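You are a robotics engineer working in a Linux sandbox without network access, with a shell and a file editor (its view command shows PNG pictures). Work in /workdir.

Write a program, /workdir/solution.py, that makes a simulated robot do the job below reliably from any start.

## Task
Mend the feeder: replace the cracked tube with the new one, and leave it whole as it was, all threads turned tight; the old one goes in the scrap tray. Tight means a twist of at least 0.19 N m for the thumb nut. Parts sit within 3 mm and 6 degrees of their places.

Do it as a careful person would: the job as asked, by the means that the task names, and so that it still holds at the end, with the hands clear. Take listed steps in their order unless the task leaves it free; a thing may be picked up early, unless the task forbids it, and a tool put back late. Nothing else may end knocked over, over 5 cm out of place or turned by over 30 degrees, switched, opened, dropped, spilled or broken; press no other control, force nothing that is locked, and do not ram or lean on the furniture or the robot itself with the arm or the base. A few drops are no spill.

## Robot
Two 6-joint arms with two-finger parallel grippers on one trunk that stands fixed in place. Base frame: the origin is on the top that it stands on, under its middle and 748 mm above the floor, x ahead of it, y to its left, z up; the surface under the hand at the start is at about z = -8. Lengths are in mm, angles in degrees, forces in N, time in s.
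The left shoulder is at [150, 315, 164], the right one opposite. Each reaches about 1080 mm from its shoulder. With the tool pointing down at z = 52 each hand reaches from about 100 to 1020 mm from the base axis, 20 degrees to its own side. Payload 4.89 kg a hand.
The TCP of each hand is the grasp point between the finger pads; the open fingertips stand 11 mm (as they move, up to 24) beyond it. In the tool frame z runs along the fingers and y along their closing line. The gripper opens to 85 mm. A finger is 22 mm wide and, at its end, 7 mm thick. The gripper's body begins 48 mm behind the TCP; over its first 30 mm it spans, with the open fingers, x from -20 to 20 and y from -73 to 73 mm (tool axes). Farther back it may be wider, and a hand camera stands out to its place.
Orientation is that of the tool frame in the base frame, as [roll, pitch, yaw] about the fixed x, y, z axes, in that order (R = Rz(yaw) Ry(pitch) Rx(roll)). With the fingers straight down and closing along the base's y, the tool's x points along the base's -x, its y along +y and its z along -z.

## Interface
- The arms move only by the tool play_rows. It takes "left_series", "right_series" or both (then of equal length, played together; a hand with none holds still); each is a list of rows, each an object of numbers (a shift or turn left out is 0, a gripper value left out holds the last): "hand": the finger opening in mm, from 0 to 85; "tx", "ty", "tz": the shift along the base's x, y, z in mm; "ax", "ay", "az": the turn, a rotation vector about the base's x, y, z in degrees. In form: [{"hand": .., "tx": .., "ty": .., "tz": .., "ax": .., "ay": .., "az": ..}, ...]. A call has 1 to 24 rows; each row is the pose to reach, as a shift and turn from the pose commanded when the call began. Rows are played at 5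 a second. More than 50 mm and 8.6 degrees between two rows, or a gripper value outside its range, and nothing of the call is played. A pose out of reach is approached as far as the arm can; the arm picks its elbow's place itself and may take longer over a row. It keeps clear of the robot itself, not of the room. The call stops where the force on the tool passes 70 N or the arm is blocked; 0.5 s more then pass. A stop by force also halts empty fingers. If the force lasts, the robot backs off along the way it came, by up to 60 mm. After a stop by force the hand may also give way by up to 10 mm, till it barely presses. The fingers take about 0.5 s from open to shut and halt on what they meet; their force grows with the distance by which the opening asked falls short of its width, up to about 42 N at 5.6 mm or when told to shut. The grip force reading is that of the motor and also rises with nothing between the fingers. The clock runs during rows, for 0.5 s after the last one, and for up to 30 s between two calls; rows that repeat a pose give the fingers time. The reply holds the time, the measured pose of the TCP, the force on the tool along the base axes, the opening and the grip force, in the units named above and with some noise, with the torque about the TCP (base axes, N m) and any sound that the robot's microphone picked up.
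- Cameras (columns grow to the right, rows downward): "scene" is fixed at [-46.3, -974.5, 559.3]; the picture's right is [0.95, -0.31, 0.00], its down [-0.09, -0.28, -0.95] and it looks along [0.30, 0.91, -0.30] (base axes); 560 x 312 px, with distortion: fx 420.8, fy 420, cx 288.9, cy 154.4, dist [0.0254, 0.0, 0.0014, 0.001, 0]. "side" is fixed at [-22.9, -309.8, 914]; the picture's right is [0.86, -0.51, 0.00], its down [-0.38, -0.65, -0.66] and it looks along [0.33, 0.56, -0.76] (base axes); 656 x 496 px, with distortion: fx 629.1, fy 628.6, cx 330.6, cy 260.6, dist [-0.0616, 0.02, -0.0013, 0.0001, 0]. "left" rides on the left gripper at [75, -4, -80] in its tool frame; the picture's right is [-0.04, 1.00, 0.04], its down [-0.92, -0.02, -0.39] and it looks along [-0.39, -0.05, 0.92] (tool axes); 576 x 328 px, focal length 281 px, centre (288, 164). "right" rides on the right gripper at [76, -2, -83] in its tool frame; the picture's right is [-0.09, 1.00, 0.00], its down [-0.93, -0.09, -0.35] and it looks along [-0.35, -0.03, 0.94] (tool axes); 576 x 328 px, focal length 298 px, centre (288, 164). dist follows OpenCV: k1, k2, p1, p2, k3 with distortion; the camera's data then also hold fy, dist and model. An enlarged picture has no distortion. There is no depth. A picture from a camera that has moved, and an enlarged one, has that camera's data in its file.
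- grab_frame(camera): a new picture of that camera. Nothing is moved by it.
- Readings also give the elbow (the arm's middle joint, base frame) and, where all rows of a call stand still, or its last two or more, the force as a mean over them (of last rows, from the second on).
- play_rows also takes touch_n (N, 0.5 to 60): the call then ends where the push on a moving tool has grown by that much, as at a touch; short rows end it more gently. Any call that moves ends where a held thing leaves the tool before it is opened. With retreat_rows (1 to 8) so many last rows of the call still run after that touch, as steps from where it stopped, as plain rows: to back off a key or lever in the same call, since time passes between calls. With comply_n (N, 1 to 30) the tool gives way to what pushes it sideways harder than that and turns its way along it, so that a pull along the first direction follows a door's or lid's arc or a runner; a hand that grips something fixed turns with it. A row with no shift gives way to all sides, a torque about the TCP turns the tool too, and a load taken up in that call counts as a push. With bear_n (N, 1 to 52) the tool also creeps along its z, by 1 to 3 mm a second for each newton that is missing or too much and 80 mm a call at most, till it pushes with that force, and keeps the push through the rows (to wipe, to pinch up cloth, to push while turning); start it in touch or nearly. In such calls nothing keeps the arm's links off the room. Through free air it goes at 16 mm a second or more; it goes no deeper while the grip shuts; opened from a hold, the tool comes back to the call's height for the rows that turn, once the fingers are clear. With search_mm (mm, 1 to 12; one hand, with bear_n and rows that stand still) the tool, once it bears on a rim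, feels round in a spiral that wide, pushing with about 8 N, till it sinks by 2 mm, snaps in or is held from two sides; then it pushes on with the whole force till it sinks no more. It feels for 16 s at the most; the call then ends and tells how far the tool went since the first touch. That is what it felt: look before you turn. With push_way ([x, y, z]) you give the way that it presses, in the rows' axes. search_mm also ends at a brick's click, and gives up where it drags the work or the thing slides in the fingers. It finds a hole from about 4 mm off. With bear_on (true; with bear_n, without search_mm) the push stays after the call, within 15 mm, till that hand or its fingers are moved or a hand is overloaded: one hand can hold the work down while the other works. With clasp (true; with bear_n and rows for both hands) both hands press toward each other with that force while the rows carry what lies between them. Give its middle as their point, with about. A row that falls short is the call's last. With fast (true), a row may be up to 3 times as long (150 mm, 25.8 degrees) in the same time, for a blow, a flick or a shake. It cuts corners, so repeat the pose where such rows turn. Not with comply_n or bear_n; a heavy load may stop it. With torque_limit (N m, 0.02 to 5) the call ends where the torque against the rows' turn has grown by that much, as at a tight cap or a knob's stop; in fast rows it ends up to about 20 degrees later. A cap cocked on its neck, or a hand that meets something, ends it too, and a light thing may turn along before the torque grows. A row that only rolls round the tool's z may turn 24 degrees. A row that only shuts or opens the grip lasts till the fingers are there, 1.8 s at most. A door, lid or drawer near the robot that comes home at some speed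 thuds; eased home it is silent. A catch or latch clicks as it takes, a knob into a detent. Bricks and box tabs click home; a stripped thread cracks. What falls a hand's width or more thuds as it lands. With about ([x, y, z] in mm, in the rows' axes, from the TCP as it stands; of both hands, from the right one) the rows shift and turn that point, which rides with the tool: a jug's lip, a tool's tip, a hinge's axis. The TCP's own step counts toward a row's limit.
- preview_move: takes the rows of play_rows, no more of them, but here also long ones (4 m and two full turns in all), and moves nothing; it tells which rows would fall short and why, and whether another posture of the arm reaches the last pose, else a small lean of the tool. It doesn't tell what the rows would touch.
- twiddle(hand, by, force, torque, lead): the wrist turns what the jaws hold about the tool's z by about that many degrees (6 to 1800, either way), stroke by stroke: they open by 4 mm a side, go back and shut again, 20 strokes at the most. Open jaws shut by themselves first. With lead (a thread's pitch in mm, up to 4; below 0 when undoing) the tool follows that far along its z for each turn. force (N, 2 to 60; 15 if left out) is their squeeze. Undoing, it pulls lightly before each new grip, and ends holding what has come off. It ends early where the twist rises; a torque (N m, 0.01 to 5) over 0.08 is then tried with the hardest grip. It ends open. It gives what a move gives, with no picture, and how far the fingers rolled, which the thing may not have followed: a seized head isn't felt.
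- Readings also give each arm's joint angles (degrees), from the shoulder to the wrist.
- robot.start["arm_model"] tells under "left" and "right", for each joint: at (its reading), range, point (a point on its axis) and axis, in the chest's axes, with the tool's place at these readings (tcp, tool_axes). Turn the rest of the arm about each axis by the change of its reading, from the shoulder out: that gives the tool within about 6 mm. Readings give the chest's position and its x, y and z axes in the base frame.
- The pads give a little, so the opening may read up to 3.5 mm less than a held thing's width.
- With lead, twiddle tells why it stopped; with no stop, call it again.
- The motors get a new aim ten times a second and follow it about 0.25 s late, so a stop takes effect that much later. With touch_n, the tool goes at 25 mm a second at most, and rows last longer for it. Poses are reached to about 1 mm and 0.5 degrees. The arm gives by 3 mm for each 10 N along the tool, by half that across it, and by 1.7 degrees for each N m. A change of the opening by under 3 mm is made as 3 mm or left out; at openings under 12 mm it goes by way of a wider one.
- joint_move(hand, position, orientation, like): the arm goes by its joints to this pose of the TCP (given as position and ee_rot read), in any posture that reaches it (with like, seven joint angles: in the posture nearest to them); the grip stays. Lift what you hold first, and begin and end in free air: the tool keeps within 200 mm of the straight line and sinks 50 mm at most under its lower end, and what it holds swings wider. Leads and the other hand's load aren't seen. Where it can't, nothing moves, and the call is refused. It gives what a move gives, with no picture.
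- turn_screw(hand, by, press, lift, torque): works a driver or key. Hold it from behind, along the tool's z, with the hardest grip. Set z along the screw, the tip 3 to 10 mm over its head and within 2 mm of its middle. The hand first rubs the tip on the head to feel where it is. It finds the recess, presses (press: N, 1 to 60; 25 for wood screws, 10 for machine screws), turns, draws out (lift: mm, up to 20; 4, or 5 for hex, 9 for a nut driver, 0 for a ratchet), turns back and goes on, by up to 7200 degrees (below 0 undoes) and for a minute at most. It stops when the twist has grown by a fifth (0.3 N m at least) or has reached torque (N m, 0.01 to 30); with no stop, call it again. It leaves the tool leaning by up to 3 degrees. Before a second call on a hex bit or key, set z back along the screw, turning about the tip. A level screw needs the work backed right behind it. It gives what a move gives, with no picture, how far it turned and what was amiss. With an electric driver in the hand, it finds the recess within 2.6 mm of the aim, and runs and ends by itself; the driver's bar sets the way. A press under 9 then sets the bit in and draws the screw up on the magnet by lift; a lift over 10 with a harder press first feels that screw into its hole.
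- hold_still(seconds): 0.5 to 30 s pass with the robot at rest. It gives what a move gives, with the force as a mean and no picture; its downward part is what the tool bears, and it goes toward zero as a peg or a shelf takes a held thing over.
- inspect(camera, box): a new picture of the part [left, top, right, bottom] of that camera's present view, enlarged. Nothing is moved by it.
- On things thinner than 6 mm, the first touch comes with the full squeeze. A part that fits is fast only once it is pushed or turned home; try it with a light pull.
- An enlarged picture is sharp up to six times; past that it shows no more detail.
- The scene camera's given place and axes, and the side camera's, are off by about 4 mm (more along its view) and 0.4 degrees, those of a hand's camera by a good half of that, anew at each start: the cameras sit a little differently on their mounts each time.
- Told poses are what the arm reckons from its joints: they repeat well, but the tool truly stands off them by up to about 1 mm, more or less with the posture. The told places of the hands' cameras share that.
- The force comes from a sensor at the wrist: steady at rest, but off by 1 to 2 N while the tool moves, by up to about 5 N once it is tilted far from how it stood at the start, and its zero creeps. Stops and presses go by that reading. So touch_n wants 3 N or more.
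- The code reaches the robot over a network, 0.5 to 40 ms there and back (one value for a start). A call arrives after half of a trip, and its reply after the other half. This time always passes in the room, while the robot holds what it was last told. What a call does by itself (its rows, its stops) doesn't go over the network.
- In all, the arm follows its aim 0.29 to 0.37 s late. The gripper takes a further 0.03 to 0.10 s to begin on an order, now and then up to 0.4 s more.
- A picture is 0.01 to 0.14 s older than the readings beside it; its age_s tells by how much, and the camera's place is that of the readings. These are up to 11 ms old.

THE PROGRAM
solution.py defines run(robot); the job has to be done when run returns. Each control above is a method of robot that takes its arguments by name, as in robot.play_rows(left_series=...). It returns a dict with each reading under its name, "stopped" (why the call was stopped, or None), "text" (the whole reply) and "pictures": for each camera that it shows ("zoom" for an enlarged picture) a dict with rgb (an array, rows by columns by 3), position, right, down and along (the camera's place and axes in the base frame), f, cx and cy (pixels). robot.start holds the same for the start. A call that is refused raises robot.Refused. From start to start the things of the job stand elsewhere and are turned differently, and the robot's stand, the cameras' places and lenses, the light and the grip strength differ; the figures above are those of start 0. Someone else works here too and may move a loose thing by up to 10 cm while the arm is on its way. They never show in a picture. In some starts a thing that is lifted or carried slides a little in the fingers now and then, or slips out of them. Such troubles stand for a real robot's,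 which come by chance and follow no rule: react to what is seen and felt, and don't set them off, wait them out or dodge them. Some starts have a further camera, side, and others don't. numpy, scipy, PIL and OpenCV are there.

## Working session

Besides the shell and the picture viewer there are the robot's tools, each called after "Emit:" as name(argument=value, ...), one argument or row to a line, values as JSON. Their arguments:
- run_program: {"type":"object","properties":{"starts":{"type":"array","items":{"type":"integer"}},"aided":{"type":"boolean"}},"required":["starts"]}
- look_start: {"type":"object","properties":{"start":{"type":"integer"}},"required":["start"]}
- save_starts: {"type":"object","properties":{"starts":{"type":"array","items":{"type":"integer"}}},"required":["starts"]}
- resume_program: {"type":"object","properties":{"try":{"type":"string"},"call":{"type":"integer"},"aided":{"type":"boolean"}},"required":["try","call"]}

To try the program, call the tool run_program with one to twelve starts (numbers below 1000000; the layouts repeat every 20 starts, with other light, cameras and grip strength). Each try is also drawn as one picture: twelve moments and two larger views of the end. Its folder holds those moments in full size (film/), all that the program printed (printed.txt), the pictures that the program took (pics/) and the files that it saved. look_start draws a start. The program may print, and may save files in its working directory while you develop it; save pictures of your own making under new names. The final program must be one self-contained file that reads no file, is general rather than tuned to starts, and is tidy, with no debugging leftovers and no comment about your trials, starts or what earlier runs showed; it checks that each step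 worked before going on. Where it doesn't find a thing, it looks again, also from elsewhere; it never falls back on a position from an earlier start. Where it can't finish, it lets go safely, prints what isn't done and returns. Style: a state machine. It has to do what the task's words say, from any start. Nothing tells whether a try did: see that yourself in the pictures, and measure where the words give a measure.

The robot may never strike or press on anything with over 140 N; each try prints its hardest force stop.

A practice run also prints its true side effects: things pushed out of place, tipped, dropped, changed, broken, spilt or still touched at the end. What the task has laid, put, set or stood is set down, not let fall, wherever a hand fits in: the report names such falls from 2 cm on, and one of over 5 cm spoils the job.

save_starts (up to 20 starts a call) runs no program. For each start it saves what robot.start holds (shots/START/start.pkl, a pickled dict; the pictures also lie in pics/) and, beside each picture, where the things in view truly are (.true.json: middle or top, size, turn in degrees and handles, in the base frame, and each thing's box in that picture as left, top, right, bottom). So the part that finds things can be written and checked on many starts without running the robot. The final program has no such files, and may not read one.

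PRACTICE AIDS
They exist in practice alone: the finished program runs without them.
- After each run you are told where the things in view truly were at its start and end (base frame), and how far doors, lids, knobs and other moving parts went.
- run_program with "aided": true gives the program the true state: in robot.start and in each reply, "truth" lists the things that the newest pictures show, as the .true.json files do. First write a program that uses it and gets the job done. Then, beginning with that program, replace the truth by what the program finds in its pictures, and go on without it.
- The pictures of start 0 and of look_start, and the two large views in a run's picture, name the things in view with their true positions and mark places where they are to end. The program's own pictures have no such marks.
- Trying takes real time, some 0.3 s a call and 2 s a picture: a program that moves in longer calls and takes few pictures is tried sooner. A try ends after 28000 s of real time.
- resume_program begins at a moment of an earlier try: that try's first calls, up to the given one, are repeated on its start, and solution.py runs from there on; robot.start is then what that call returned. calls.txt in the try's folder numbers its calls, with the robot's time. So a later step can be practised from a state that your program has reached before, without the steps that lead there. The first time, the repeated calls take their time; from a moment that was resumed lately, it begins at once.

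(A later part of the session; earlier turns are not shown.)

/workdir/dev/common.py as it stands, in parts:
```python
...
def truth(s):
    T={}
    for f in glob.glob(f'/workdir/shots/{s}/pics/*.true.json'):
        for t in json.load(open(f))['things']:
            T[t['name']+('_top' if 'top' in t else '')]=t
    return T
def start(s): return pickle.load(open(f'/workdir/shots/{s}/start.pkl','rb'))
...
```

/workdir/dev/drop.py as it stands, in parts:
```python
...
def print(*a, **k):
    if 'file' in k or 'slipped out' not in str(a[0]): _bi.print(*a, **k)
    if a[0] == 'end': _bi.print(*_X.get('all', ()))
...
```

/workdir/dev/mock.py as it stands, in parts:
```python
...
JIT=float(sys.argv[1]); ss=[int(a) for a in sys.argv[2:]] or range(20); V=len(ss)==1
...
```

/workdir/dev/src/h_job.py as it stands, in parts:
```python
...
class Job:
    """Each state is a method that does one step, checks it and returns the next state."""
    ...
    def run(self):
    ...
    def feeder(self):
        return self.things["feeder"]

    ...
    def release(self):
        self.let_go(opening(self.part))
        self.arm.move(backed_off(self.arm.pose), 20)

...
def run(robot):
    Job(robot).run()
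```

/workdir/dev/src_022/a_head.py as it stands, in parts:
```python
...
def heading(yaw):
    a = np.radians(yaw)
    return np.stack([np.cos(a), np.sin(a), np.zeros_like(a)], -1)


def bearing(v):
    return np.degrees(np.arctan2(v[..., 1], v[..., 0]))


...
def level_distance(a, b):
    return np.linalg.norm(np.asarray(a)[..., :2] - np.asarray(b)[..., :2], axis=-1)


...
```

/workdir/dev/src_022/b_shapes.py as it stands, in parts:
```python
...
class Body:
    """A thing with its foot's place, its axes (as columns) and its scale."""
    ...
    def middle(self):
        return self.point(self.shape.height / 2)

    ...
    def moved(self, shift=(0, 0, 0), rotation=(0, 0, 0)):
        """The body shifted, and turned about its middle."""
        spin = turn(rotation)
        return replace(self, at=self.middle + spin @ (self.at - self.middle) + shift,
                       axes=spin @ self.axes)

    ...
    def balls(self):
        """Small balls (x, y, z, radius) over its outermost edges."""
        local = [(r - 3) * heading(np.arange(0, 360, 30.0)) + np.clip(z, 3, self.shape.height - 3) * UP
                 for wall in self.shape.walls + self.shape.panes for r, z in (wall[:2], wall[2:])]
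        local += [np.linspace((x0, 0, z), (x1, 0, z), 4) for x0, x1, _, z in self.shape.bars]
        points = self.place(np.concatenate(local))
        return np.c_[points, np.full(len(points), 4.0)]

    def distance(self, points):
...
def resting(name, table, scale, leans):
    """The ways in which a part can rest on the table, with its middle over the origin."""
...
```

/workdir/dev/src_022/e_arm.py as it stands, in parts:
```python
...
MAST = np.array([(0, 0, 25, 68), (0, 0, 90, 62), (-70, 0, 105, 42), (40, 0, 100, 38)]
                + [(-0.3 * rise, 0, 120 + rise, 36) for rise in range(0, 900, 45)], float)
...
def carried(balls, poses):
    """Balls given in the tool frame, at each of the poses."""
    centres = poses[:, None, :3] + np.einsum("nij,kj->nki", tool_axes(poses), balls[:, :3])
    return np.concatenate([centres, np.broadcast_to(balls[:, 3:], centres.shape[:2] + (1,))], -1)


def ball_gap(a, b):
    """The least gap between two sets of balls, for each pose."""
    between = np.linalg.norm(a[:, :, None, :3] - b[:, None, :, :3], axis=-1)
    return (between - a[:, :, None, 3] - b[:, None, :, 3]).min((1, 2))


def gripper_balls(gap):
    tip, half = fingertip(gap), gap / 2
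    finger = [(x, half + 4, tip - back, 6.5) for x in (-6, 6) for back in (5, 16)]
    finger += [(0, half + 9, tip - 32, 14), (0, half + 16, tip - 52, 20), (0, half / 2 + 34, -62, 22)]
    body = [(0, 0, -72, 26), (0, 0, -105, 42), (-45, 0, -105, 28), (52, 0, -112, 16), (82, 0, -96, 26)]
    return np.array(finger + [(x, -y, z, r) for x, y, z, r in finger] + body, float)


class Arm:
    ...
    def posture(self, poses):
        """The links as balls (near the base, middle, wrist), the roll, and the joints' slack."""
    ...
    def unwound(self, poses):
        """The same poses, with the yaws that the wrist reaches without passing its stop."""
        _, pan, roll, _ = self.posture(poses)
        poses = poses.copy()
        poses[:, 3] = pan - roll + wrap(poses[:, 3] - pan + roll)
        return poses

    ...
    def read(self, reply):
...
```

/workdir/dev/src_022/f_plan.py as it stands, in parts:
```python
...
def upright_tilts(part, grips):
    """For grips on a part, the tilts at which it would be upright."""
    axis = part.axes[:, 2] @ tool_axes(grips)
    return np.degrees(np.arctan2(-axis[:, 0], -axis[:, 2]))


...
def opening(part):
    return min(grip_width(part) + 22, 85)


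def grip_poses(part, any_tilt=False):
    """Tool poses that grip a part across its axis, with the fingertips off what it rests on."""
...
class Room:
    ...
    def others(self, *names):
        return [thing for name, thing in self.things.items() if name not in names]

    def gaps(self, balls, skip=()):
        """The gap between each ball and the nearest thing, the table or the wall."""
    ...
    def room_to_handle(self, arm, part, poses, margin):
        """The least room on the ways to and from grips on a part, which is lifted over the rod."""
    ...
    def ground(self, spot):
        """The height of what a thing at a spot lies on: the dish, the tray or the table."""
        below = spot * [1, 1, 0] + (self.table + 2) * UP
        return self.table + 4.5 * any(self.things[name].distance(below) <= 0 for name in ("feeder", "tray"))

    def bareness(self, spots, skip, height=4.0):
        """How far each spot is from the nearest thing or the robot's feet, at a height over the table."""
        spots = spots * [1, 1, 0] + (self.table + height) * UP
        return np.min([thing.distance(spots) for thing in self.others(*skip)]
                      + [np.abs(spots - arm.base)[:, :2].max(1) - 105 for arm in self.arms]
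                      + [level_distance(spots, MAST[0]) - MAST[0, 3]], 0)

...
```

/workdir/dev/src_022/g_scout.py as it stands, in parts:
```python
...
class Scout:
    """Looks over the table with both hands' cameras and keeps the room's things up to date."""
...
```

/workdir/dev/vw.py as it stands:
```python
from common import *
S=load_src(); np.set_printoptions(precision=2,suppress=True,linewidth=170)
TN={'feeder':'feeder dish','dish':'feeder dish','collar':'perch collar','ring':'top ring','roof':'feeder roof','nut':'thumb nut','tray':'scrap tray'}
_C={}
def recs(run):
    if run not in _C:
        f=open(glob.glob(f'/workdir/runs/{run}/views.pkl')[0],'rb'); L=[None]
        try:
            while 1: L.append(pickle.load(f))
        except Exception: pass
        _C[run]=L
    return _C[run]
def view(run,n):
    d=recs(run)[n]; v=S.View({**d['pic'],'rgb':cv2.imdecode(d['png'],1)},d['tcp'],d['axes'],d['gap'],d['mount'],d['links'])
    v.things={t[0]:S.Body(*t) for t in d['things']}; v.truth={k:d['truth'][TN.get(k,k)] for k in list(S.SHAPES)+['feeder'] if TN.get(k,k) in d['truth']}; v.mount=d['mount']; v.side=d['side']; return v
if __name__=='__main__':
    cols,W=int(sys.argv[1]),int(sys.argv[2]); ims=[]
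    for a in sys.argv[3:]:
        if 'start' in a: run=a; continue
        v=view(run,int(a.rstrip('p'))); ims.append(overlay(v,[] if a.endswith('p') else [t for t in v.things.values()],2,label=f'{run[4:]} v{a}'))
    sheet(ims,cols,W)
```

View /workdir/runs/023_start84/film.png

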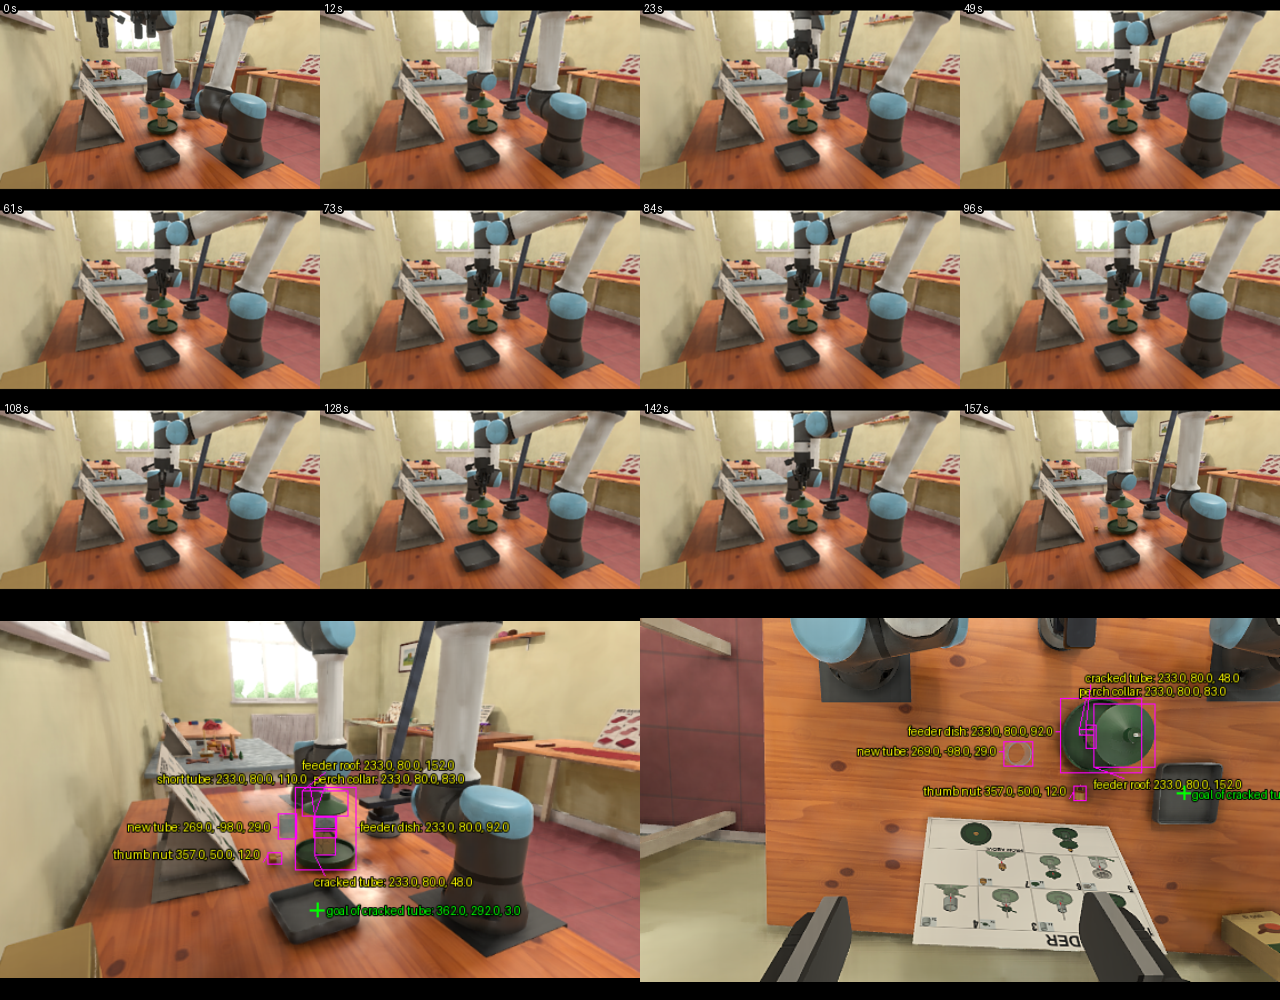

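```bash
cd /workdir/dev; cat common.py | head -60; cat > ly.py <<'E'
from vw import *
np.set_printoptions(precision=0,suppress=True,linewidth=200)
class Rb:
    class Refused(Exception): pass
def terms(room,arm,poses,gap,skip,held=None):
    (near,middle,far),_,roll,slack=arm.posture(poses)
    hand=S.carried(S.gripper_balls(gap),poses); links=np.concatenate([near[:,3:],middle,far],1)
    other=next(o for o in room.arms if o is not arm); al=np.concatenate([links,hand],1)
    d={t.name:(t.distance(al[...,:3])-al[...,3]).min(1) for t in room.others(*skip)}
    d.update(g=np.minimum(room.gaps(hand,skip).min(1),room.gaps(links,skip).min(1)-8),j=3*slack+8,roll=roll,m=S.ball_gap(al,S.MAST[None])-12,o=S.ball_gap(al,other.balls(other.park)[None])-12,s=S.ball_gap(np.concatenate([far[:,4:],hand],1),near)-12)
    return d
if __name__=='__main__':
    R=Rb(); R.start=start(4); j=S.Job(R); v=view('023_start84',44); j.things.update(v.things); j.room.table=j.feeder.at[2]; j.room.depth=471
    for t in j.things.values(): print(t.name,t.at,t.yaw,t.scale,t.axes[:,2]*100)
    part=j.things['nut']
    for arm in j.arms:
        P=arm.unwound(S.grip_poses(part)); print(arm.side); print(P[:,3:].T); print('up',S.upright_tilts(part,P))
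        for k,x in terms(j.room,arm,P,S.opening(part),['nut']).items(): print(k.ljust(9),x)
        print('room',j.room.room_to_handle(arm,part,P,-100))
E
python ly.py
```

```text
import json,glob,pickle,numpy as np
def truth(s):
    T={}
    for f in glob.glob(f'/workdir/shots/{s}/pics/*.true.json'):
        for t in json.load(open(f))['things']:
            T[t['name']+('_top' if 'top' in t else '')]=t
    return T
def start(s): return pickle.load(open(f'/workdir/shots/{s}/start.pkl','rb'))
import cv2,types,sys
def load_src(upto='z'):
    m=types.ModuleType('sol'); sys.modules['sol']=m
    src=''.join(open(f).read() for f in sorted(glob.glob('/workdir/dev/src/*.py')) if f.split('/')[-1][0]<=upto)
    open('/workdir/dev/_sol.py','w').write(src)
    exec(compile(src,'/workdir/dev/_sol.py','exec'),m.__dict__); return m
def overlay(v,things,k=2,others=(),crop=None,label=''):
    im=cv2.resize((v.rgb*255).astype(np.uint8),None,fx=k,fy=k,interpolation=cv2.INTER_CUBIC)[...,::-1].copy()
    allp=[]
    for i,t in enumerate(things):
        _,px,_=v.edges_of(t,[*others,*things[:i],*things[i+1:]])
        for p in px: cv2.circle(im,tuple(np.round(((p+.5)*k-.5)*16).astype(int)),12,(255,0,255),-1,cv2.LINE_AA,4)
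        allp+=list(px)
    if crop and allp:
        a=np.array(allp); c=(a.min(0)+a.max(0))/2*k; h=(a.max(0)-a.min(0)).max()*k/2+crop
        im=cv2.getRectSubPix(im,(int(2*h),int(2*h)),tuple(map(float,c)))
    im=im[::-1,::-1].copy()
    return im,label
def sheet(ims,cols,W,out='/workdir/dev/t.png'):
    o=[]
    for im,lab in ims:
        im=cv2.resize(im,(W,int(im.shape[0]*W/im.shape[1])),interpolation=cv2.INTER_AREA if W<im.shape[1] else cv2.INTER_CUBIC)
        cv2.putText(im,lab,(3,14),0,0.45,(0,0,0),3);cv2.putText(im,lab,(3,14),0,0.45,(0,255,255),1); o.append(im)
    H=max(i.shape[0] for i in o)
    o=[np.vstack([i,np.zeros((H-i.shape[0],W,3),np.uint8)]) for i in o]
    while len(o)%cols: o.append(np.zeros((H,W,3),np.uint8))
    cv2.imwrite(out,np.vstack([np.hstack(o[i:i+cols]) for i in range(0,len(o),cols)]))
feeder [233.  80.  -1.] 82.5 1.093794560844857 [  0.   0. 100.]
leaflet [426. -80.  -1.] -3.605939504178742 1.0119421339503005 [  0.   0. 100.]
tray [360. 295.  -1.] 0.27981607256506524 1.1326330782227776 [  0.   0. 100.]
new tube [268. -94.  -1.] 0.0 1.093794560844857 [  0.   0. 100.]
nut [372.  49.  12.] -92.81607574672782 1.093794560844857 [-100.    5.    4.]
right
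[[177. 177. 177. 177. 177. 177. 177.  -3.  -3.  -3.  -3.  -3.  -3.  -3.]
 [-45. -30. -15.   0.  15.  30.  45. -45. -30. -15.   0.  15.  30.  45.]]
up [  43.   58.   73.   88.  103.  118.  133. -133. -118. -103.  -88.  -73.  -58.  -43.]
feeder    [-44. -44. -13.  -3.  28.  31.  31.  31.  27.  -6. -16. -22. -44. -44.]
leaflet   [ 57.  56.  54.  23. -11. -34. -50. -50.  -6.  25.  53.  54.  56.  57.]
tray      [104. 108. 111. 112. 112. 112. 109. 109. 112. 112. 112. 111. 108. 104.]
new tube  [ 49.  66.  75.  86.  96. 103. 109. 109. 103.  96.  86.  75.  66.  49.]
g         [-52. -52. -19.  -3. -11. -34. -58. -58.  -6.  -6. -16. -22. -52. -52.]
j         [115. 120. 126. 112.  95.  75.  52. 217. 193. 169. 149. 132. 120. 115.]
roll      [-125. -126. -129. -133. -139. -146. -153.   27.   34.   41.   47.   51.   54.   55.]
m         [  5.  67. 129. 171. 172. 164. 159. 159. 164. 172. 165. 129.  67.   5.]
o         [233. 277. 297. 299. 298. 302. 317. 317. 302. 298. 299. 297. 277. 233.]
s         [200. 203. 214. 229. 244. 254. 258. 258. 254. 244. 229. 214. 203. 200.]
room [-65. -55. -28.  -3. -11. -34. -62. -62.  -7.  -6. -24. -26. -55. -65.]
left
[[-183. -183. -183. -183. -183. -183. -183.   -3.   -3.   -3.   -3.   -3.   -3.   -3.]
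 [ -45.  -30.  -15.    0.   15.   30.   45.  -45.  -30.  -15.    0.   15.   30.   45.]]
up [  43.   58.   73.   88.  103.  118.  133. -133. -118. -103.  -88.  -73.  -58.  -43.]
feeder    [-44. -44. -13.  -3.  28.  31.  31.  31.  27.  -6. -16. -22. -44. -44.]
leaflet   [ 57.  56.  54.  23. -11. -34. -50. -50.  -6.  25.  53.  54.  56.  57.]
tray      [ 70. 108. 111. 112. 112. 112. 109. 109. 112. 112. 112. 111. 108.  70.]
new tube  [ 59.  66.  75.  86.  96. 103. 109. 109. 103.  96.  86.  75.  66.  59.]
g         [-52. -52. -19.  -3. -11. -34. -58. -58.  -6.  -6. -16. -22. -52. -52.]
j         [ 64.  71.  80.  68.  54.  38.  22. 190. 162. 134. 109.  87.  71.  64.]
roll      [141. 141. 144. 148. 153. 158. 163. -17. -22. -27. -32. -36. -39. -39.]
m         [ 59. 101. 149. 164. 157. 153. 150. 150. 153. 157. 164. 139. 101.  59.]
o         [273. 309. 325. 326. 323. 323. 334. 334. 323. 323. 326. 325. 309. 273.]
s         [123. 130. 152. 182. 212. 238. 253. 253. 238. 212. 182. 152. 130. 123.]
room [-65. -55. -28.  -3. -11. -34. -62. -62.  -7.  -6. -24. -26. -55. -65.]
```

```bash
cd /workdir/dev; cp -r src src_023; cat src/c_vision.py; cat drop.py; cat ed.py build.sh
```

```text
# -------------------------------------------------------------------- vision

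BALL = unit(grid(*[(-2, -1, 1, 2)] * 3))


class View:
    """A picture of a hand camera, with how the hand and the robot's links stood for it."""

    def __init__(self, picture, tcp, axes, gap, mount, links=()):
        self.picture, self.tcp, self.tool, self.gap, self.links = picture, tcp, axes, gap, links
        self.rgb = np.asarray(picture["rgb"], np.float32) / 255
        self.focal = picture["f"]
        self.centre = np.array([picture["cx"], picture["cy"]]) - 0.5
        self.blurs = {}
        self.remount(mount)

    def remount(self, mount):
        """Correct the camera's told place by a shift and a turn in the tool frame."""
        told = np.array([self.picture[key] for key in ("right", "down", "along")], float)
        self.eye = np.asarray(self.picture["position"], float) + self.tool @ mount[:3]
        self.axes = turn(self.tool @ mount[3:]) @ told.T

    def project(self, points):
        p = (points - self.eye) @ self.axes
        return self.centre + self.focal * p[..., :2] / np.maximum(p[..., 2:], 1.0)

    def pixel_size(self, point):
        return max((point - self.eye) @ self.axes[:, 2], 50.0) / self.focal

    @cached_property
    def free(self):
        """1 where the picture shows the room, 0 where it shows the robot itself."""
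        mask = np.ones(self.rgb.shape[:2], np.float32)
        tip, half = fingertip(self.gap), self.gap / 2
        boxes = (((-11.5, 11.5), (half, half + 10), (tip - 40, tip + 0.5)),
                 ((-14, 14), (half, half + 22), (tip - 60, tip - 24)),
                 ((-21, 21), (half, half + 42), (-75, tip - 44)),
                 ((-21, 21), (0, half), (-75, -44)))
        solids = [self.tcp + grid(*box) * [1, side, 1] @ self.tool.T for box, side in product(boxes, (-1, 1))]
        solids += [ball[:3] + ball[3] * BALL for ball in self.links
                   if (ball[:3] - self.eye) @ self.axes[:, 2] > ball[3] + 30]
        for solid in solids:
            cv2.fillConvexPoly(mask, cv2.convexHull(np.round(self.project(solid)).astype(np.int32)), 0)
        return cv2.erode(mask, np.ones((5, 5), np.uint8), borderValue=0)

    @cached_property
    def tensor(self):
        """The colour gradient's structure tensor, in units of the picture's grain."""
        image = cv2.GaussianBlur(np.sqrt(self.rgb + 0.02), (0, 0), 0.8)
        gx, gy = cv2.Sobel(image, -1, 1, 0) / 8, cv2.Sobel(image, -1, 0, 1) / 8
        xx, yy, xy = (gx * gx).sum(2), (gy * gy).sum(2), (gx * gy).sum(2)
        grain = max(4 * np.median(xx + yy), 0.004 ** 2)
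        return np.dstack([xx - yy, 2 * xy, xx + yy]) / np.float32(grain)

    @cached_property
    def edge_ways(self):
        """Each pixel's doubled edge direction, of length near 1 on a distinct edge."""
        return self.tensor[..., :2] / (self.tensor[..., 2:] + 1) * self.free[..., None]

    @cached_property
    def tints(self):
        """How much each pixel looks like green plastic, the dark tray or pale paper."""
        smooth = cv2.GaussianBlur(self.rgb, (0, 0), 1.2) + 0.02
        red, green, blue = np.moveaxis(smooth, 2, 0)
        grey = np.clip((smooth.min(2) / smooth.max(2) - 0.5) / 0.15, 0, 1)
        light = smooth.max(2) / np.median(smooth.max(2))
        return {"green": np.clip((green / np.maximum(red, blue) - 1.05) / 0.12, 0, 1) * self.free,
                "dark": grey * np.clip((0.8 - light) / 0.2, 0, 1) * self.free,
                "pale": grey * np.clip((light - 0.7) / 0.2, 0, 1) * self.free}

    def blurred_ways(self, pixels):
        blur = round(float(np.clip(pixels, 1, 4)) * 2) / 2
        if blur not in self.blurs:
            self.blurs[blur] = cv2.GaussianBlur(self.edge_ways, (0, 0), blur)
        return self.blurs[blur]

    def facing(self, thing, others=()):
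        """The part of a thing's outline that nothing hides: points in its frame, pixels, normals."""
        local, tangents = thing.outline(self.eye, 3 * self.pixel_size(thing.middle))
        points = thing.place(local)
        pixels = self.project(points)
        along = self.project(thing.place(local + 0.1 * tangents)) - pixels
        shown = ~np.any([body.hides(points, self.eye) for body in (thing, *others)], 0)
        return local[shown], pixels[shown], unit(along[shown, ::-1] * [1, -1])

    def edges_of(self, thing, others=()):
        local, pixels, normals = self.facing(thing, others)
        shown = sample(self.free, pixels) > 0.9
        return local[shown], pixels[shown], normals[shown]

    def agreement(self, thing, others=()):
        """For each visible point of a thing's outline, how clearly an edge runs there."""
        _, pixels, normals = self.edges_of(thing, others)
        near = pixels[:, None] + normals[:, None] * span(1, 1)[:, None]
        return (sample(self.edge_ways, near) * doubled(normals)[:, None]).sum(2).max(1)

    def clutter(self, point, radius):
        """How full of edges the picture is round a point."""
        return np.linalg.norm(sample(self.edge_ways, self.project(point + radius * BALL)), axis=1).mean()

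    def nearest_edges(self, pixels, normals, reach):
        """For outline pixels, the likeliest edge along each normal and its weight."""
        steps = span(reach + 0.5, 0.5)
        tensor = sample(self.tensor, pixels[:, None] + normals[:, None] * steps[:, None])
        across = (tensor[..., :2] * doubled(normals)[:, None]).sum(2)
        strength = np.sqrt(np.maximum(2.5 * across - 1.5 * tensor[..., 2], 0))
        before, here, after = strength[:, :-2], strength[:, 1:-1], strength[:, 2:]
        merit = ((here >= before) & (here > after)) * here / (here + 2)
        best = (merit * np.exp(-0.7 * (steps[1:-1] / reach) ** 2)).argmax(1)
        pick = np.arange(len(pixels)), best
        bend = np.minimum(before[pick] + after[pick] - 2 * here[pick], -1e-6)
        offset = steps[1:-1][best] + np.clip(0.25 * (before[pick] - after[pick]) / bend, -0.25, 0.25)
        return pixels + normals * offset[:, None], merit[pick]


def doubled(normals):
    x, y = normals[..., 0], normals[..., 1]
    return np.stack([x * x - y * y, 2 * x * y], -1)


def sample(image, pixels):
    """The image's values at an array of pixels, and 0 outside of it."""
    flat = pixels.reshape(-1, 2).astype(np.float32)
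    padded = np.zeros((len(flat) // 1024 + 1, 1024, 2), np.float32)
    padded.reshape(-1, 2)[:len(flat)] = flat
    values = cv2.remap(image, padded, None, cv2.INTER_LINEAR).reshape(-1, *image.shape[2:])
    return values[:len(flat)].reshape(pixels.shape[:-1] + image.shape[2:])


def support(views, thing, others=()):
    """How well the views bear out a thing's outline, from 0 to 1."""
    agreement = np.concatenate([view.agreement(thing, others) for view in views])
    return float(agreement.sum() / max(len(agreement), 30)) / thing.shape.clarity


def sweep(views, thing, shifts, slack):
    """How well a thing matches the views at each of many shifts, give or take slack mm."""
    total, shown = np.zeros((2, len(shifts)))
    for view in views:
        local, _, normals = view.facing(thing)
        stride = len(local) // 80 + 1
        pixels = view.project(thing.place(local[::stride]) + shifts[:, None])
        found = sample(view.blurred_ways(slack / view.pixel_size(thing.middle)), pixels)
        total += np.einsum("mnk,nk->m", found, doubled(normals[::stride])) / pixels.shape[1]
        shown += sample(view.free, pixels).mean(1)
        if thing.shape.tint:
            middle = pixels.mean(1, keepdims=True)
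            within, around = (sample(view.tints[thing.shape.tint], middle + size * (pixels - middle)).mean(1)
                              for size in (0.85, 1.25))
            total += 0.5 * (within - around)
    return total / np.sqrt(shown + 0.1)


def fit(views, model, start, spread, others=(), reaches=(4, 2.5, 1.5), prior=None):
    """Fit model(x), a list of things, to the views' edges; x is expected near the prior."""
    x, spread = np.array(start, float), np.array(spread, float)
    prior = x.copy() if prior is None else np.array(prior, float)
    for reach in reaches:
        things, matches = model(x), []
        for view, (index, thing) in product(views, enumerate(things)):
            local, pixels, normals = view.edges_of(thing, [*others, *things[:index], *things[index + 1:]])
            matches.append((view, index, local, normals, *view.nearest_edges(pixels, normals, reach)))
        merit = np.concatenate([match[-1] for match in matches])

        def misses(values):
            placed = model(values)
            return np.concatenate([((view.project(placed[index].place(local)) - found) * normals).sum(1)
                                   for view, index, local, normals, found, _ in matches])

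        miss = misses(x)
        slopes = np.stack([(misses(x + nudge) - miss) * 100 for nudge in np.diag(spread / 100)], 1)
        step = np.zeros(len(x))
        for _ in range(5):
            weight = merit / (1 + ((miss + slopes @ step) / (0.35 * reach)) ** 2) ** 2
            step = -np.linalg.solve(slopes.T * weight @ slopes + np.eye(len(x)),
                                    slopes.T @ (weight * miss) + (x - prior) / spread)
        x = x + step * spread
    return x


def refine(views, thing, shifts, turns=(), growth=0.0, others=(), reaches=(4, 2.5, 1.5)):
    """A thing fitted to the views, free by about these shifts, turns and growth."""
    freedoms = [np.r_[shift, 0, 0, 0, 0] for shift in shifts] + [np.r_[0, 0, 0, spin, 0] for spin in turns]
    freedoms = np.array(freedoms + [[0, 0, 0, 0, 0, 0, growth]])

    def model(amounts):
        x = amounts @ freedoms
        return [replace(thing.moved(x[:3], x[3:6]), scale=thing.scale + x[6])]

    return model(fit(views, model, np.zeros(len(freedoms)), np.ones(len(freedoms)), others, reaches))[0]


def level_shifts(half, step):
    return grid(span(half, step), span(half, step), [0])


def best_match(views, guesses, shifts, slack):
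    """The score and the placing of the guess that, shifted, matches the views best."""
    scores = np.array([sweep(views, guess, shifts, slack) for guess in guesses])
    which, where = np.unravel_index(scores.argmax(), scores.shape)
    return scores.max(), guesses[which].moved(shifts[where])


def ranked(views, guesses, shifts, slack):
    """Each guess at its best shift, the best matching first."""
    matches = (best_match(views, [guess], shifts, slack) for guess in guesses)
    return [guess for _, guess in sorted(matches, key=lambda match: -match[0])]


def sight(view, thing, others=(), reach=12.0):
    """Where a view shows a thing, near where it is thought to be, with the support for that."""
    step = max(1.5, 2 * view.pixel_size(thing.middle))
    guesses = [thing.moved(rotation=spin * thing.axes[:, 2]) for spin in span(thing.shape.period / 2, 3)]
    _, thing = best_match([view], guesses, level_shifts(reach, step), step / 2)
    if 1 < thing.lean < 179:
        thing = refine([view], thing, np.diag([3, 3, 0.2]), np.diag([2, 2, 8]), 0, others, (12, 8, 6, 4, 2.5, 1.5))
    else:
        thing = refine([view], thing, 3 * LEVEL, [3 * UP] * bool(thing.shape.period), 0, others)
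    return support([view], thing, others), thing


def likeliest(views, guesses, shifts, others):
    """Of the ways in which a fallen part may lie, the one that explains the most edges, with its support."""
    results, tried = [], Counter()
    for part in ranked(views, guesses, shifts, 1.5):
        tried[round(part.lean)] += 1
        if tried[round(part.lean)] <= 4:
            part = refine(views, part, 3 * AXES, 8 * AXES, 0, others, (10, 7, 5, 4, 2.5)).squared()
            agreement = np.concatenate([view.agreement(refine([view], part, LEVEL, others=others), others)
                                        for view in views]) / part.shape.clarity
            evidence = (agreement - 0.5).sum()
            if part.shape.eye:
                evidence += sum(40 * view.clutter(part.point(part.shape.eye), 6) for view in views)
            results.append((evidence, agreement.sum() / max(len(agreement), 60), part))
    return max(results, key=lambda result: result[0])[1:]


def sight_on_rod(view, feeder, name):
    """The same for a part that is at its seat on the feeder, or caught a little above it."""
    part = feeder.seat_of(name)
    guesses = [part.moved(rotation=spin * UP) for spin in span(part.shape.period / 2, 3)]
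    _, part = best_match([view], guesses, grid(span(2, 1), span(2, 1), range(10)), 1)
    part = refine([view], part, 2 * AXES, 2 * (AXES if part.shape.period else LEVEL), others=[feeder])
    return support([view], part, [feeder]), part


def search(views, guesses, area, step, allowed):
    """The likeliest placings in an area (x0, x1, y0, y1) of guesses that are over the origin."""
    tile, matches, found = 14.0 * step, [], []
    for centre in grid(*(np.arange(low, high, tile) + tile / 2 for low, high in (area[:2], area[2:])), [0]):
        shifts = level_shifts(tile / 2, step)
        shifts = shifts[allowed(centre + shifts)]
        if len(shifts):
            matches.append(best_match(views, [guess.moved(centre) for guess in guesses], shifts, step / 2))
    for _, thing in sorted(matches, key=lambda match: -match[0]):
        if all(level_distance(thing.middle, other.middle) > 25 for other in found):
            found.append(thing)
    return found


def register(views, cameras, feeder, reaches):
    """Fit the feeder along with the cameras' mounts; cameras tells whose each view is."""
    count = max(cameras) + 1

    def model(x):
        for view, camera in zip(views, cameras):
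            view.remount(x[4:].reshape(count, 6)[camera])
        return [replace(feeder, at=x[:3], scale=x[3])]

    x = fit(views, model, [*feeder.at, feeder.scale] + [0] * 6 * count,
            [10, 10, 6, 0.1] + [2, 2, 3, 0.3, 0.3, 0.3] * count, reaches=reaches)
    return model(x)[0], x[4:].reshape(count, 6)


def coverage(view, part):
    """Like support, but an edge on which two stretches of the outline fall counts only once."""
    local, pixels, normals = view.edges_of(part)
    apart = pixels - pixels[:, None]
    twins = ((np.linalg.norm(local - local[:, None], axis=2) > 8) & (np.linalg.norm(apart, axis=2) < 6)
             & (np.abs((apart * normals[:, None]).sum(2)) < 4))
    return (view.agreement(part) / (1 + twins.any(1))).sum() / max(len(local), 30)


def in_fingers(view, part):
    """How a held part sits: as it was, unless it has clearly slid or swung between the pads."""
    across = view.tool[:, 1]
    plane = np.array([across, unit(np.cross(across, part.middle - view.eye))])
    sizes = [replace(part, scale=part.scale * (1 + growth)) for growth in span(0.025, 0.012)]
    _, sized = best_match([view], sizes, grid(span(1, 0.5), span(2, 0.5)) @ plane, 0.5)
    sized = refine([view], sized, plane, growth=0.01)
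    kept = replace(sized, scale=part.scale)
    swings = [kept.moved(rotation=angle * across) for angle in span(21, 3)]
    guesses = ranked([view], swings, grid(span(5, 1), span(15, 1)) @ [np.cross(across, UP), UP], 1)
    slid = max((refine([view], guess, 2 * AXES, [3 * across], reaches=(6, 4, 2.5, 1.5)) for guess in guesses[:3]),
               key=lambda fitted: coverage(view, fitted))
    return slid if coverage(view, slid) > coverage(view, sized) + 0.11 else kept



# ---- forced low drops
_X = dict(plan={}, rng=None)
_call0 = _Robot.__getattr__
def _ga(s, k):
    f = _call0(s, k)
    if k != 'play_rows': return f
    def call(**kw):
        j = _D['job']
        if _X['rng'] is None: _X['rng'] = np.random.default_rng(int(abs(s.start['left_position'][0] * 1000 + s.start['pictures']['left']['f'] * 77)) + SEED)
        names = set(); fr = _sys._getframe(1); rng = _X['rng']
        while fr: names.add(fr.f_code.co_name); fr = fr.f_back
        key = (j.name, j.errand and j.errand.__name__)
        if j.held and 'free_hand' not in names and {'lift', 'set_down', 'mount'} & names and 'carry_over' not in names:
            if key not in _X['plan']: _X['plan'][key] = (CHOICE(rng, *key), rng.uniform(8, 45), j.part.at[2])
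            how, h, z0 = _X['plan'][key]
            side = j.arm.side; rows = kw[side + '_series']; zs = j.part.at[2] + np.array([r['tz'] for r in rows])
            hit = zs >= z0 + min(h, 30 if z0 < j.room.table + 5 or j.name == 'nut' else 99) - (12 if j.name == 'nut' else 0) if how == 'up' and 'lift' in names else zs <= j.plan.place[2] + (35 if how == 'tip' else h) if how in ('down', 'tip') and 'lift' not in names else zs < -999
            if hit.any():
                _X['plan'][key] = (None, 0, 0); g = j.arm.gap
                f(**{side + '_series': rows[:hit.argmax() + 1]})
                if how == 'tip':
                    a = j.arm.axes[:, 1] * (60 if j.arm.pose[4] > 20 else 55)
                    f(**{side + '_series': [dict(zip(('ax', 'ay', 'az'), map(float, a * i / 8))) for i in range(1, 9)]})
                rep = dict(f(**{side + '_series': [{'hand': min(85.0, g + 20)}, {}, {}]})); rep[side + '_finger_gap'] = g - 9
                _log(f"DROP {key} {how} h{h:.0f}"); _X.setdefault('all', []).append(f"{key[0][:5]}/{key[1][0]}/{how}{h:.0f}")
                return rep
        return f(**kw)
    return call
_Robot.__getattr__ = _ga
import builtins as _bi
def print(*a, **k):
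    if 'file' in k or 'slipped out' not in str(a[0]): _bi.print(*a, **k)
    if a[0] == 'end': _bi.print(*_X.get('all', ()))
MOST_TROUBLES = 24
def sub(f,*pairs):
    p='/workdir/dev/'+f; s=open(p).read()
    for a,b in zip(pairs[::2],pairs[1::2]):
        if isinstance(a,tuple):
            assert s.count(a[0])==1,(s.count(a[0]),a[0]); i=s.index(a[0]); j=s.index(a[1],i+len(a[0])); s=s[:i]+b+s[j:]
        else:
            assert s.count(a)==1,(s.count(a),a); s=s.replace(a,b)
    open(p,'w').write(s)
#!/bin/sh
# build.sh [dev]
cd /workdir && cat dev/src/*.py > solution.py && [ "$1" = dev ] && cat dev/hooks.py >> solution.py; python3 -m py_compile solution.py && wc -l solution.py
```

```bash
cd /workdir/dev; nproc; cat st.sh; cat > mc.py <<'E'
# mc.py NAME FROM TO : planner test for a part lying at a random place
import sys
name,a,b=sys.argv[1],int(sys.argv[2]),int(sys.argv[3])
src=open('mock.py').read().split("W='w' in")[0]; exec(src)
W=False; JIT=0; V=b-a==1
class Done(Exception): pass
sd=S.Job.set_down
def set_down(j,place):
    rel=j.release; keep=[]
    j.release=lambda:(keep.append(j.part),rel())
    sd(j,place); del j.release
    if j.name==name and R.dropped:
        p=keep[0]; R.note.append(f'[{p.lean:.0f}]')
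        if p.lean<45 or j.errand==j.scrap: raise Done
        p=S.Body(name,p.at,p.axes,p.scale); j.things[name]=p.moved((j.room.table-p.bottom)*S.UP)
S.Job.set_down=set_down
S.Scout.find_again=lambda s,n:None
lf=S.Job.lift
def lift(j):
    r=lf(j)
    if j.name!=name or R.dropped: return r
    R.dropped=True; j.release(); room=j.room; f=j.feeder
    while 1:
        p=S.resting(name,0,f.scale,[90])[0].moved(rotation=rng.uniform(0,360)*S.UP)
        spot=f.at+rng.uniform(40,220)*S.heading(np.array(rng.uniform(0,360))); spot[2]=room.ground(spot); p=p.moved(spot)
        B=p.balls()
        if (np.min([t.distance(B[:,:3]) for t in room.others(name)],0)).min()>2 and room.bareness(p.middle[None],[name],14)[0]>6: break
    j.things[name]=p; R.p=p; j.lost.add(name); R.note=[]; R.t=0
    R.info=f"r{S.level_distance(p.middle,f.at)/f.scale:.0f} at{p.middle[:2]} ax{S.bearing(p.axes[:,2]):.0f} "+' '.join(f'{t.name[:3]}{t.distance(p.middle):.0f}' for t in room.others(name) if t.distance(p.middle)<60)
    return j.choose
S.Job.lift=lift; draw=lambda j:None
for s in range(a,b):
    rng=np.random.default_rng(s); R=Rb(); R.start=start(s%20); R.T=truth(s%20); R.t=0; R.note=[]; R.plans=[]; t=time.time(); R.yaw=rng.uniform(0,180); R.dropped=False
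    J=j=S.Job(R); S.print=lambda *a:R.note.append(str(a[0])[:30])
    try: j.run(); res='FAIL'
    except Done: res='ok'
    print(res,s,R.info,'sim',round(R.t),'cpu',round(time.time()-t),' '.join(n for n in R.note if '-' not in n),flush=True)
E
cat > mc.sh <<'E'
#!/bin/bash
# mc.sh NAME N
export OMP_NUM_THREADS=1 OPENBLAS_NUM_THREADS=1
n=$(( $2 / 4 )); for i in 0 1 2 3; do python mc.py "$1" $((i*n)) $((i*n+n)) > /tmp/mc$i.out 2>&1 & sleep 1; done; wait; cat /tmp/mc[0-3].out > mc.out; cut -d' ' -f1 mc.out | sort | uniq -c
E
chmod +x mc.sh; time ./mc.sh nut 200; grep FAIL mc.out | cut -c1-70 | sort -k3.2n | column -c 200 | head -70
```

```text
2
#!/bin/bash
# planner stress test: moved parts
seq 0 19 | OMP_NUM_THREADS=1 OPENBLAS_NUM_THREADS=1 xargs -P $(nproc) -I{} python stress.py 0 {} $1 > st.out 2>&1
grep -v STAT st.out | cut -c1-170 | head -${2:-60}
grep STAT st.out | sed 's/STAT //' | tr ';' '\n' | sed 's/^ //' | sort | uniq -c | tr -s ' ' | tr '\n' ','
     60 
      3 AttributeError:
     73 FAIL
      3 Traceback
     95 ok
real	4m2.277s
user	7m27.884s
sys	0m1.145s
bash: column: command not found
```

```bash
cd /workdir/dev; grep -B12 -m1 AttributeError mc.out; grep FAIL mc.out | sed 's/ sim.*//; s/FAIL //' | sort -k2.3n | paste - - | head -50; grep ^ok mc.out | awk '{print $3}' | sort -k1.2n | tr '\n' ' '
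```

```text
  File "/workdir/dev/_sol.py", line 1633, in found_on_rod
    sureness, part = likeliest(views, ways, grid(span(14, 2), span(14, 2), range(0, 10, 2)), [self.feeder])
                     ~~~~~~~~~^^^^^^^^^^^^^^^^^^^^^^^^^^^^^^^^^^^^^^^^^^^^^^^^^^^^^^^^^^^^^^^^^^^^^^^^^^^^^
  File "/workdir/dev/_sol.py", line 548, in likeliest
    part = refine(views, part, 3 * AXES, 8 * AXES, 0, others, (10, 7, 5, 4, 2.5)).squared()
           ~~~~~~^^^^^^^^^^^^^^^^^^^^^^^^^^^^^^^^^^^^^^^^^^^^^^^^^^^^^^^^^^^^^^^^
  File "/workdir/dev/_sol.py", line 510, in refine
    return model(fit(views, model, np.zeros(len(freedoms)), np.ones(len(freedoms)), others, reaches))[0]
                 ~~~^^^^^^^^^^^^^^^^^^^^^^^^^^^^^^^^^^^^^^^^^^^^^^^^^^^^^^^^^^^^^^^^^^^^^^^^^^^^^^^^
  File "/workdir/dev/_sol.py", line 481, in fit
    local, pixels, normals = view.edges_of(thing, [*others, *things[:index], *things[index + 1:]])
                             ^^^^^^^^^^^^^
AttributeError: 'NoneType' object has no attribute 'edges_of'
    try: j.run(); res='FAIL'	    try: j.run(); res='FAIL'
    try: j.run(); res='FAIL'	126 r45 at[356.  47.] ax-111 fee12
106 r46 at[357.  46.] ax139 fee12	26 r46 at[293.   3.] ax-6 fee12
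66 r46 at[267.  17.] ax159 fee12	0 r47 at[256. 163.] ax7 fee11
80 r47 at[170. 132.] ax-83 fee11	98 r47 at[204. 202.] ax-144 fee12
152 r48 at[256. -26.] ax4 fee12	64 r48 at[211. 127.] ax98 fee12
154 r49 at[265.  75.] ax-123 fee12	54 r49 at[271.  59.] ax97 fee12
60 r50 at[259. 155.] ax-80 fee11	16 r51 at[244. 166.] ax65 fee12
105 r52 at[ 246. -109.] ax-93 fee12	156 r52 at[329. 146.] ax-88 fee12
55 r52 at[250. 152.] ax-109 fee11	175 r53 at[353. 163.] ax99 fee11
20 r53 at[252. 189.] ax57 fee11	139 r54 at[305. -74.] ax-108 fee12
191 r55 at[299. -31.] ax-164 fee12	59 r56 at[352. -42.] ax-100 fee12
108 r58 at[217. 204.] ax138 fee11	94 r79 at[239.  50.] ax29 fee7
118 r80 at[237. 239.] ax-112 fee8 tra56	12 r80 at[264. -86.] ax36 fee8
18 r80 at[297. 196.] ax168 fee9	123 r82 at[ 388. -206.] ax95 fee10 new45
19 r86 at[381.  14.] ax-117 fee14 lea41	73 r88 at[313.  82.] ax19 fee16 new53
173 r90 at[135.  95.] ax92 fee18	100 r92 at[298. 183.] ax125 fee19 lea52
27 r92 at[ 319. -198.] ax-18 fee19 lea13	127 r93 at[ 311. -216.] ax-15 fee21 lea14
6 r93 at[230. 129.] ax34 fee23	72 r94 at[217. -57.] ax168 fee22
185 r95 at[224. -37.] ax103 fee25	164 r97 at[289. 170.] ax38 fee27 tra48
180 r98 at[125. 210.] ax125 fee26	15 r101 at[400. 177.] ax-156 fee29
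92 r101 at[251.  75.] ax-63 fee29	157 r104 at[288. -58.] ax-140 fee34
160 r104 at[144.  77.] ax122 fee32	77 r104 at[ 286. -268.] ax25 fee33
133 r105 at[132.  42.] ax94 fee32	114 r107 at[285. -29.] ax-39 fee38 new47
63 r112 at[ 464. -139.] ax14 fee40 lea32	161 r123 at[96. 27.] ax-3 fee50
112 r127 at[ 363. -128.] ax-62 fee56	158 r130 at[96. 69.] ax-170 
17 r132 at[156. -60.] ax-32 	29 r134 at[259.  73.] ax92 tra36
99 r137 at[265. 120.] ax131 tra9	117 r140 at[156. -49.] ax-33 
68 r151 at[140.  40.] ax-145 	88 r152 at[129.  51.] ax42 
183 r160 at[494. -52.] ax-125 lea20	104 r162 at[217. -95.] ax45 new27
165 r162 at[ 470. -170.] ax118 lea24	186 r172 at[ 269. -140.] ax139 new16
119 r180 at[414. 128.] ax174 lea46	101 r181 at[ 63. -42.] ax39 
121 r183 at[ 43. 118.] ax124 	79 r183 at[269. 169.] ax-135 tra13
176 r187 at[418. -32.] ax-37 	10 r188 at[297. 416.] ax-15 tra11
102 r188 at[133. 251.] ax121 tra29	23 r189 at[408.  54.] ax145 tra39
4 r198 at[421. 185.] ax94 lea53 tra33	81 r204 at[ 58. -75.] ax-14 
179 r205 at[445. 135.] ax-111 lea48	82 r209 at[222. 277.] ax57 tra12
190 r217 at[61. 84.] ax-60 	113 r220 at[ 5. 95.] ax75 
r91 r97 r97 r100 r100 r101 r105 r105 r106 r108 r109 r110 r111 r111 r112 r112 r114 r116 r118 r118 r119 r120 r121 r121 r122 r123 r123 r124 r124 r125 r125 r125 r125 r125 r126 r128 r128 r129 r129 r129 r130 r131 r131 r132 r132 r133 r137 r138 r141 r141 r141 r142 r143 r147 r147 r149 r150 r151 r151 r156 r158 r161 r161 r162 r165 r166 r167 r167 r168 r170 r171 r173 r176 r176 r178 r179 r180 r180 r181 r182 r186 r186 r187 r187 r191 r194 r196 r197 r197 r198 r203 r203 r211 r211 r218 
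```

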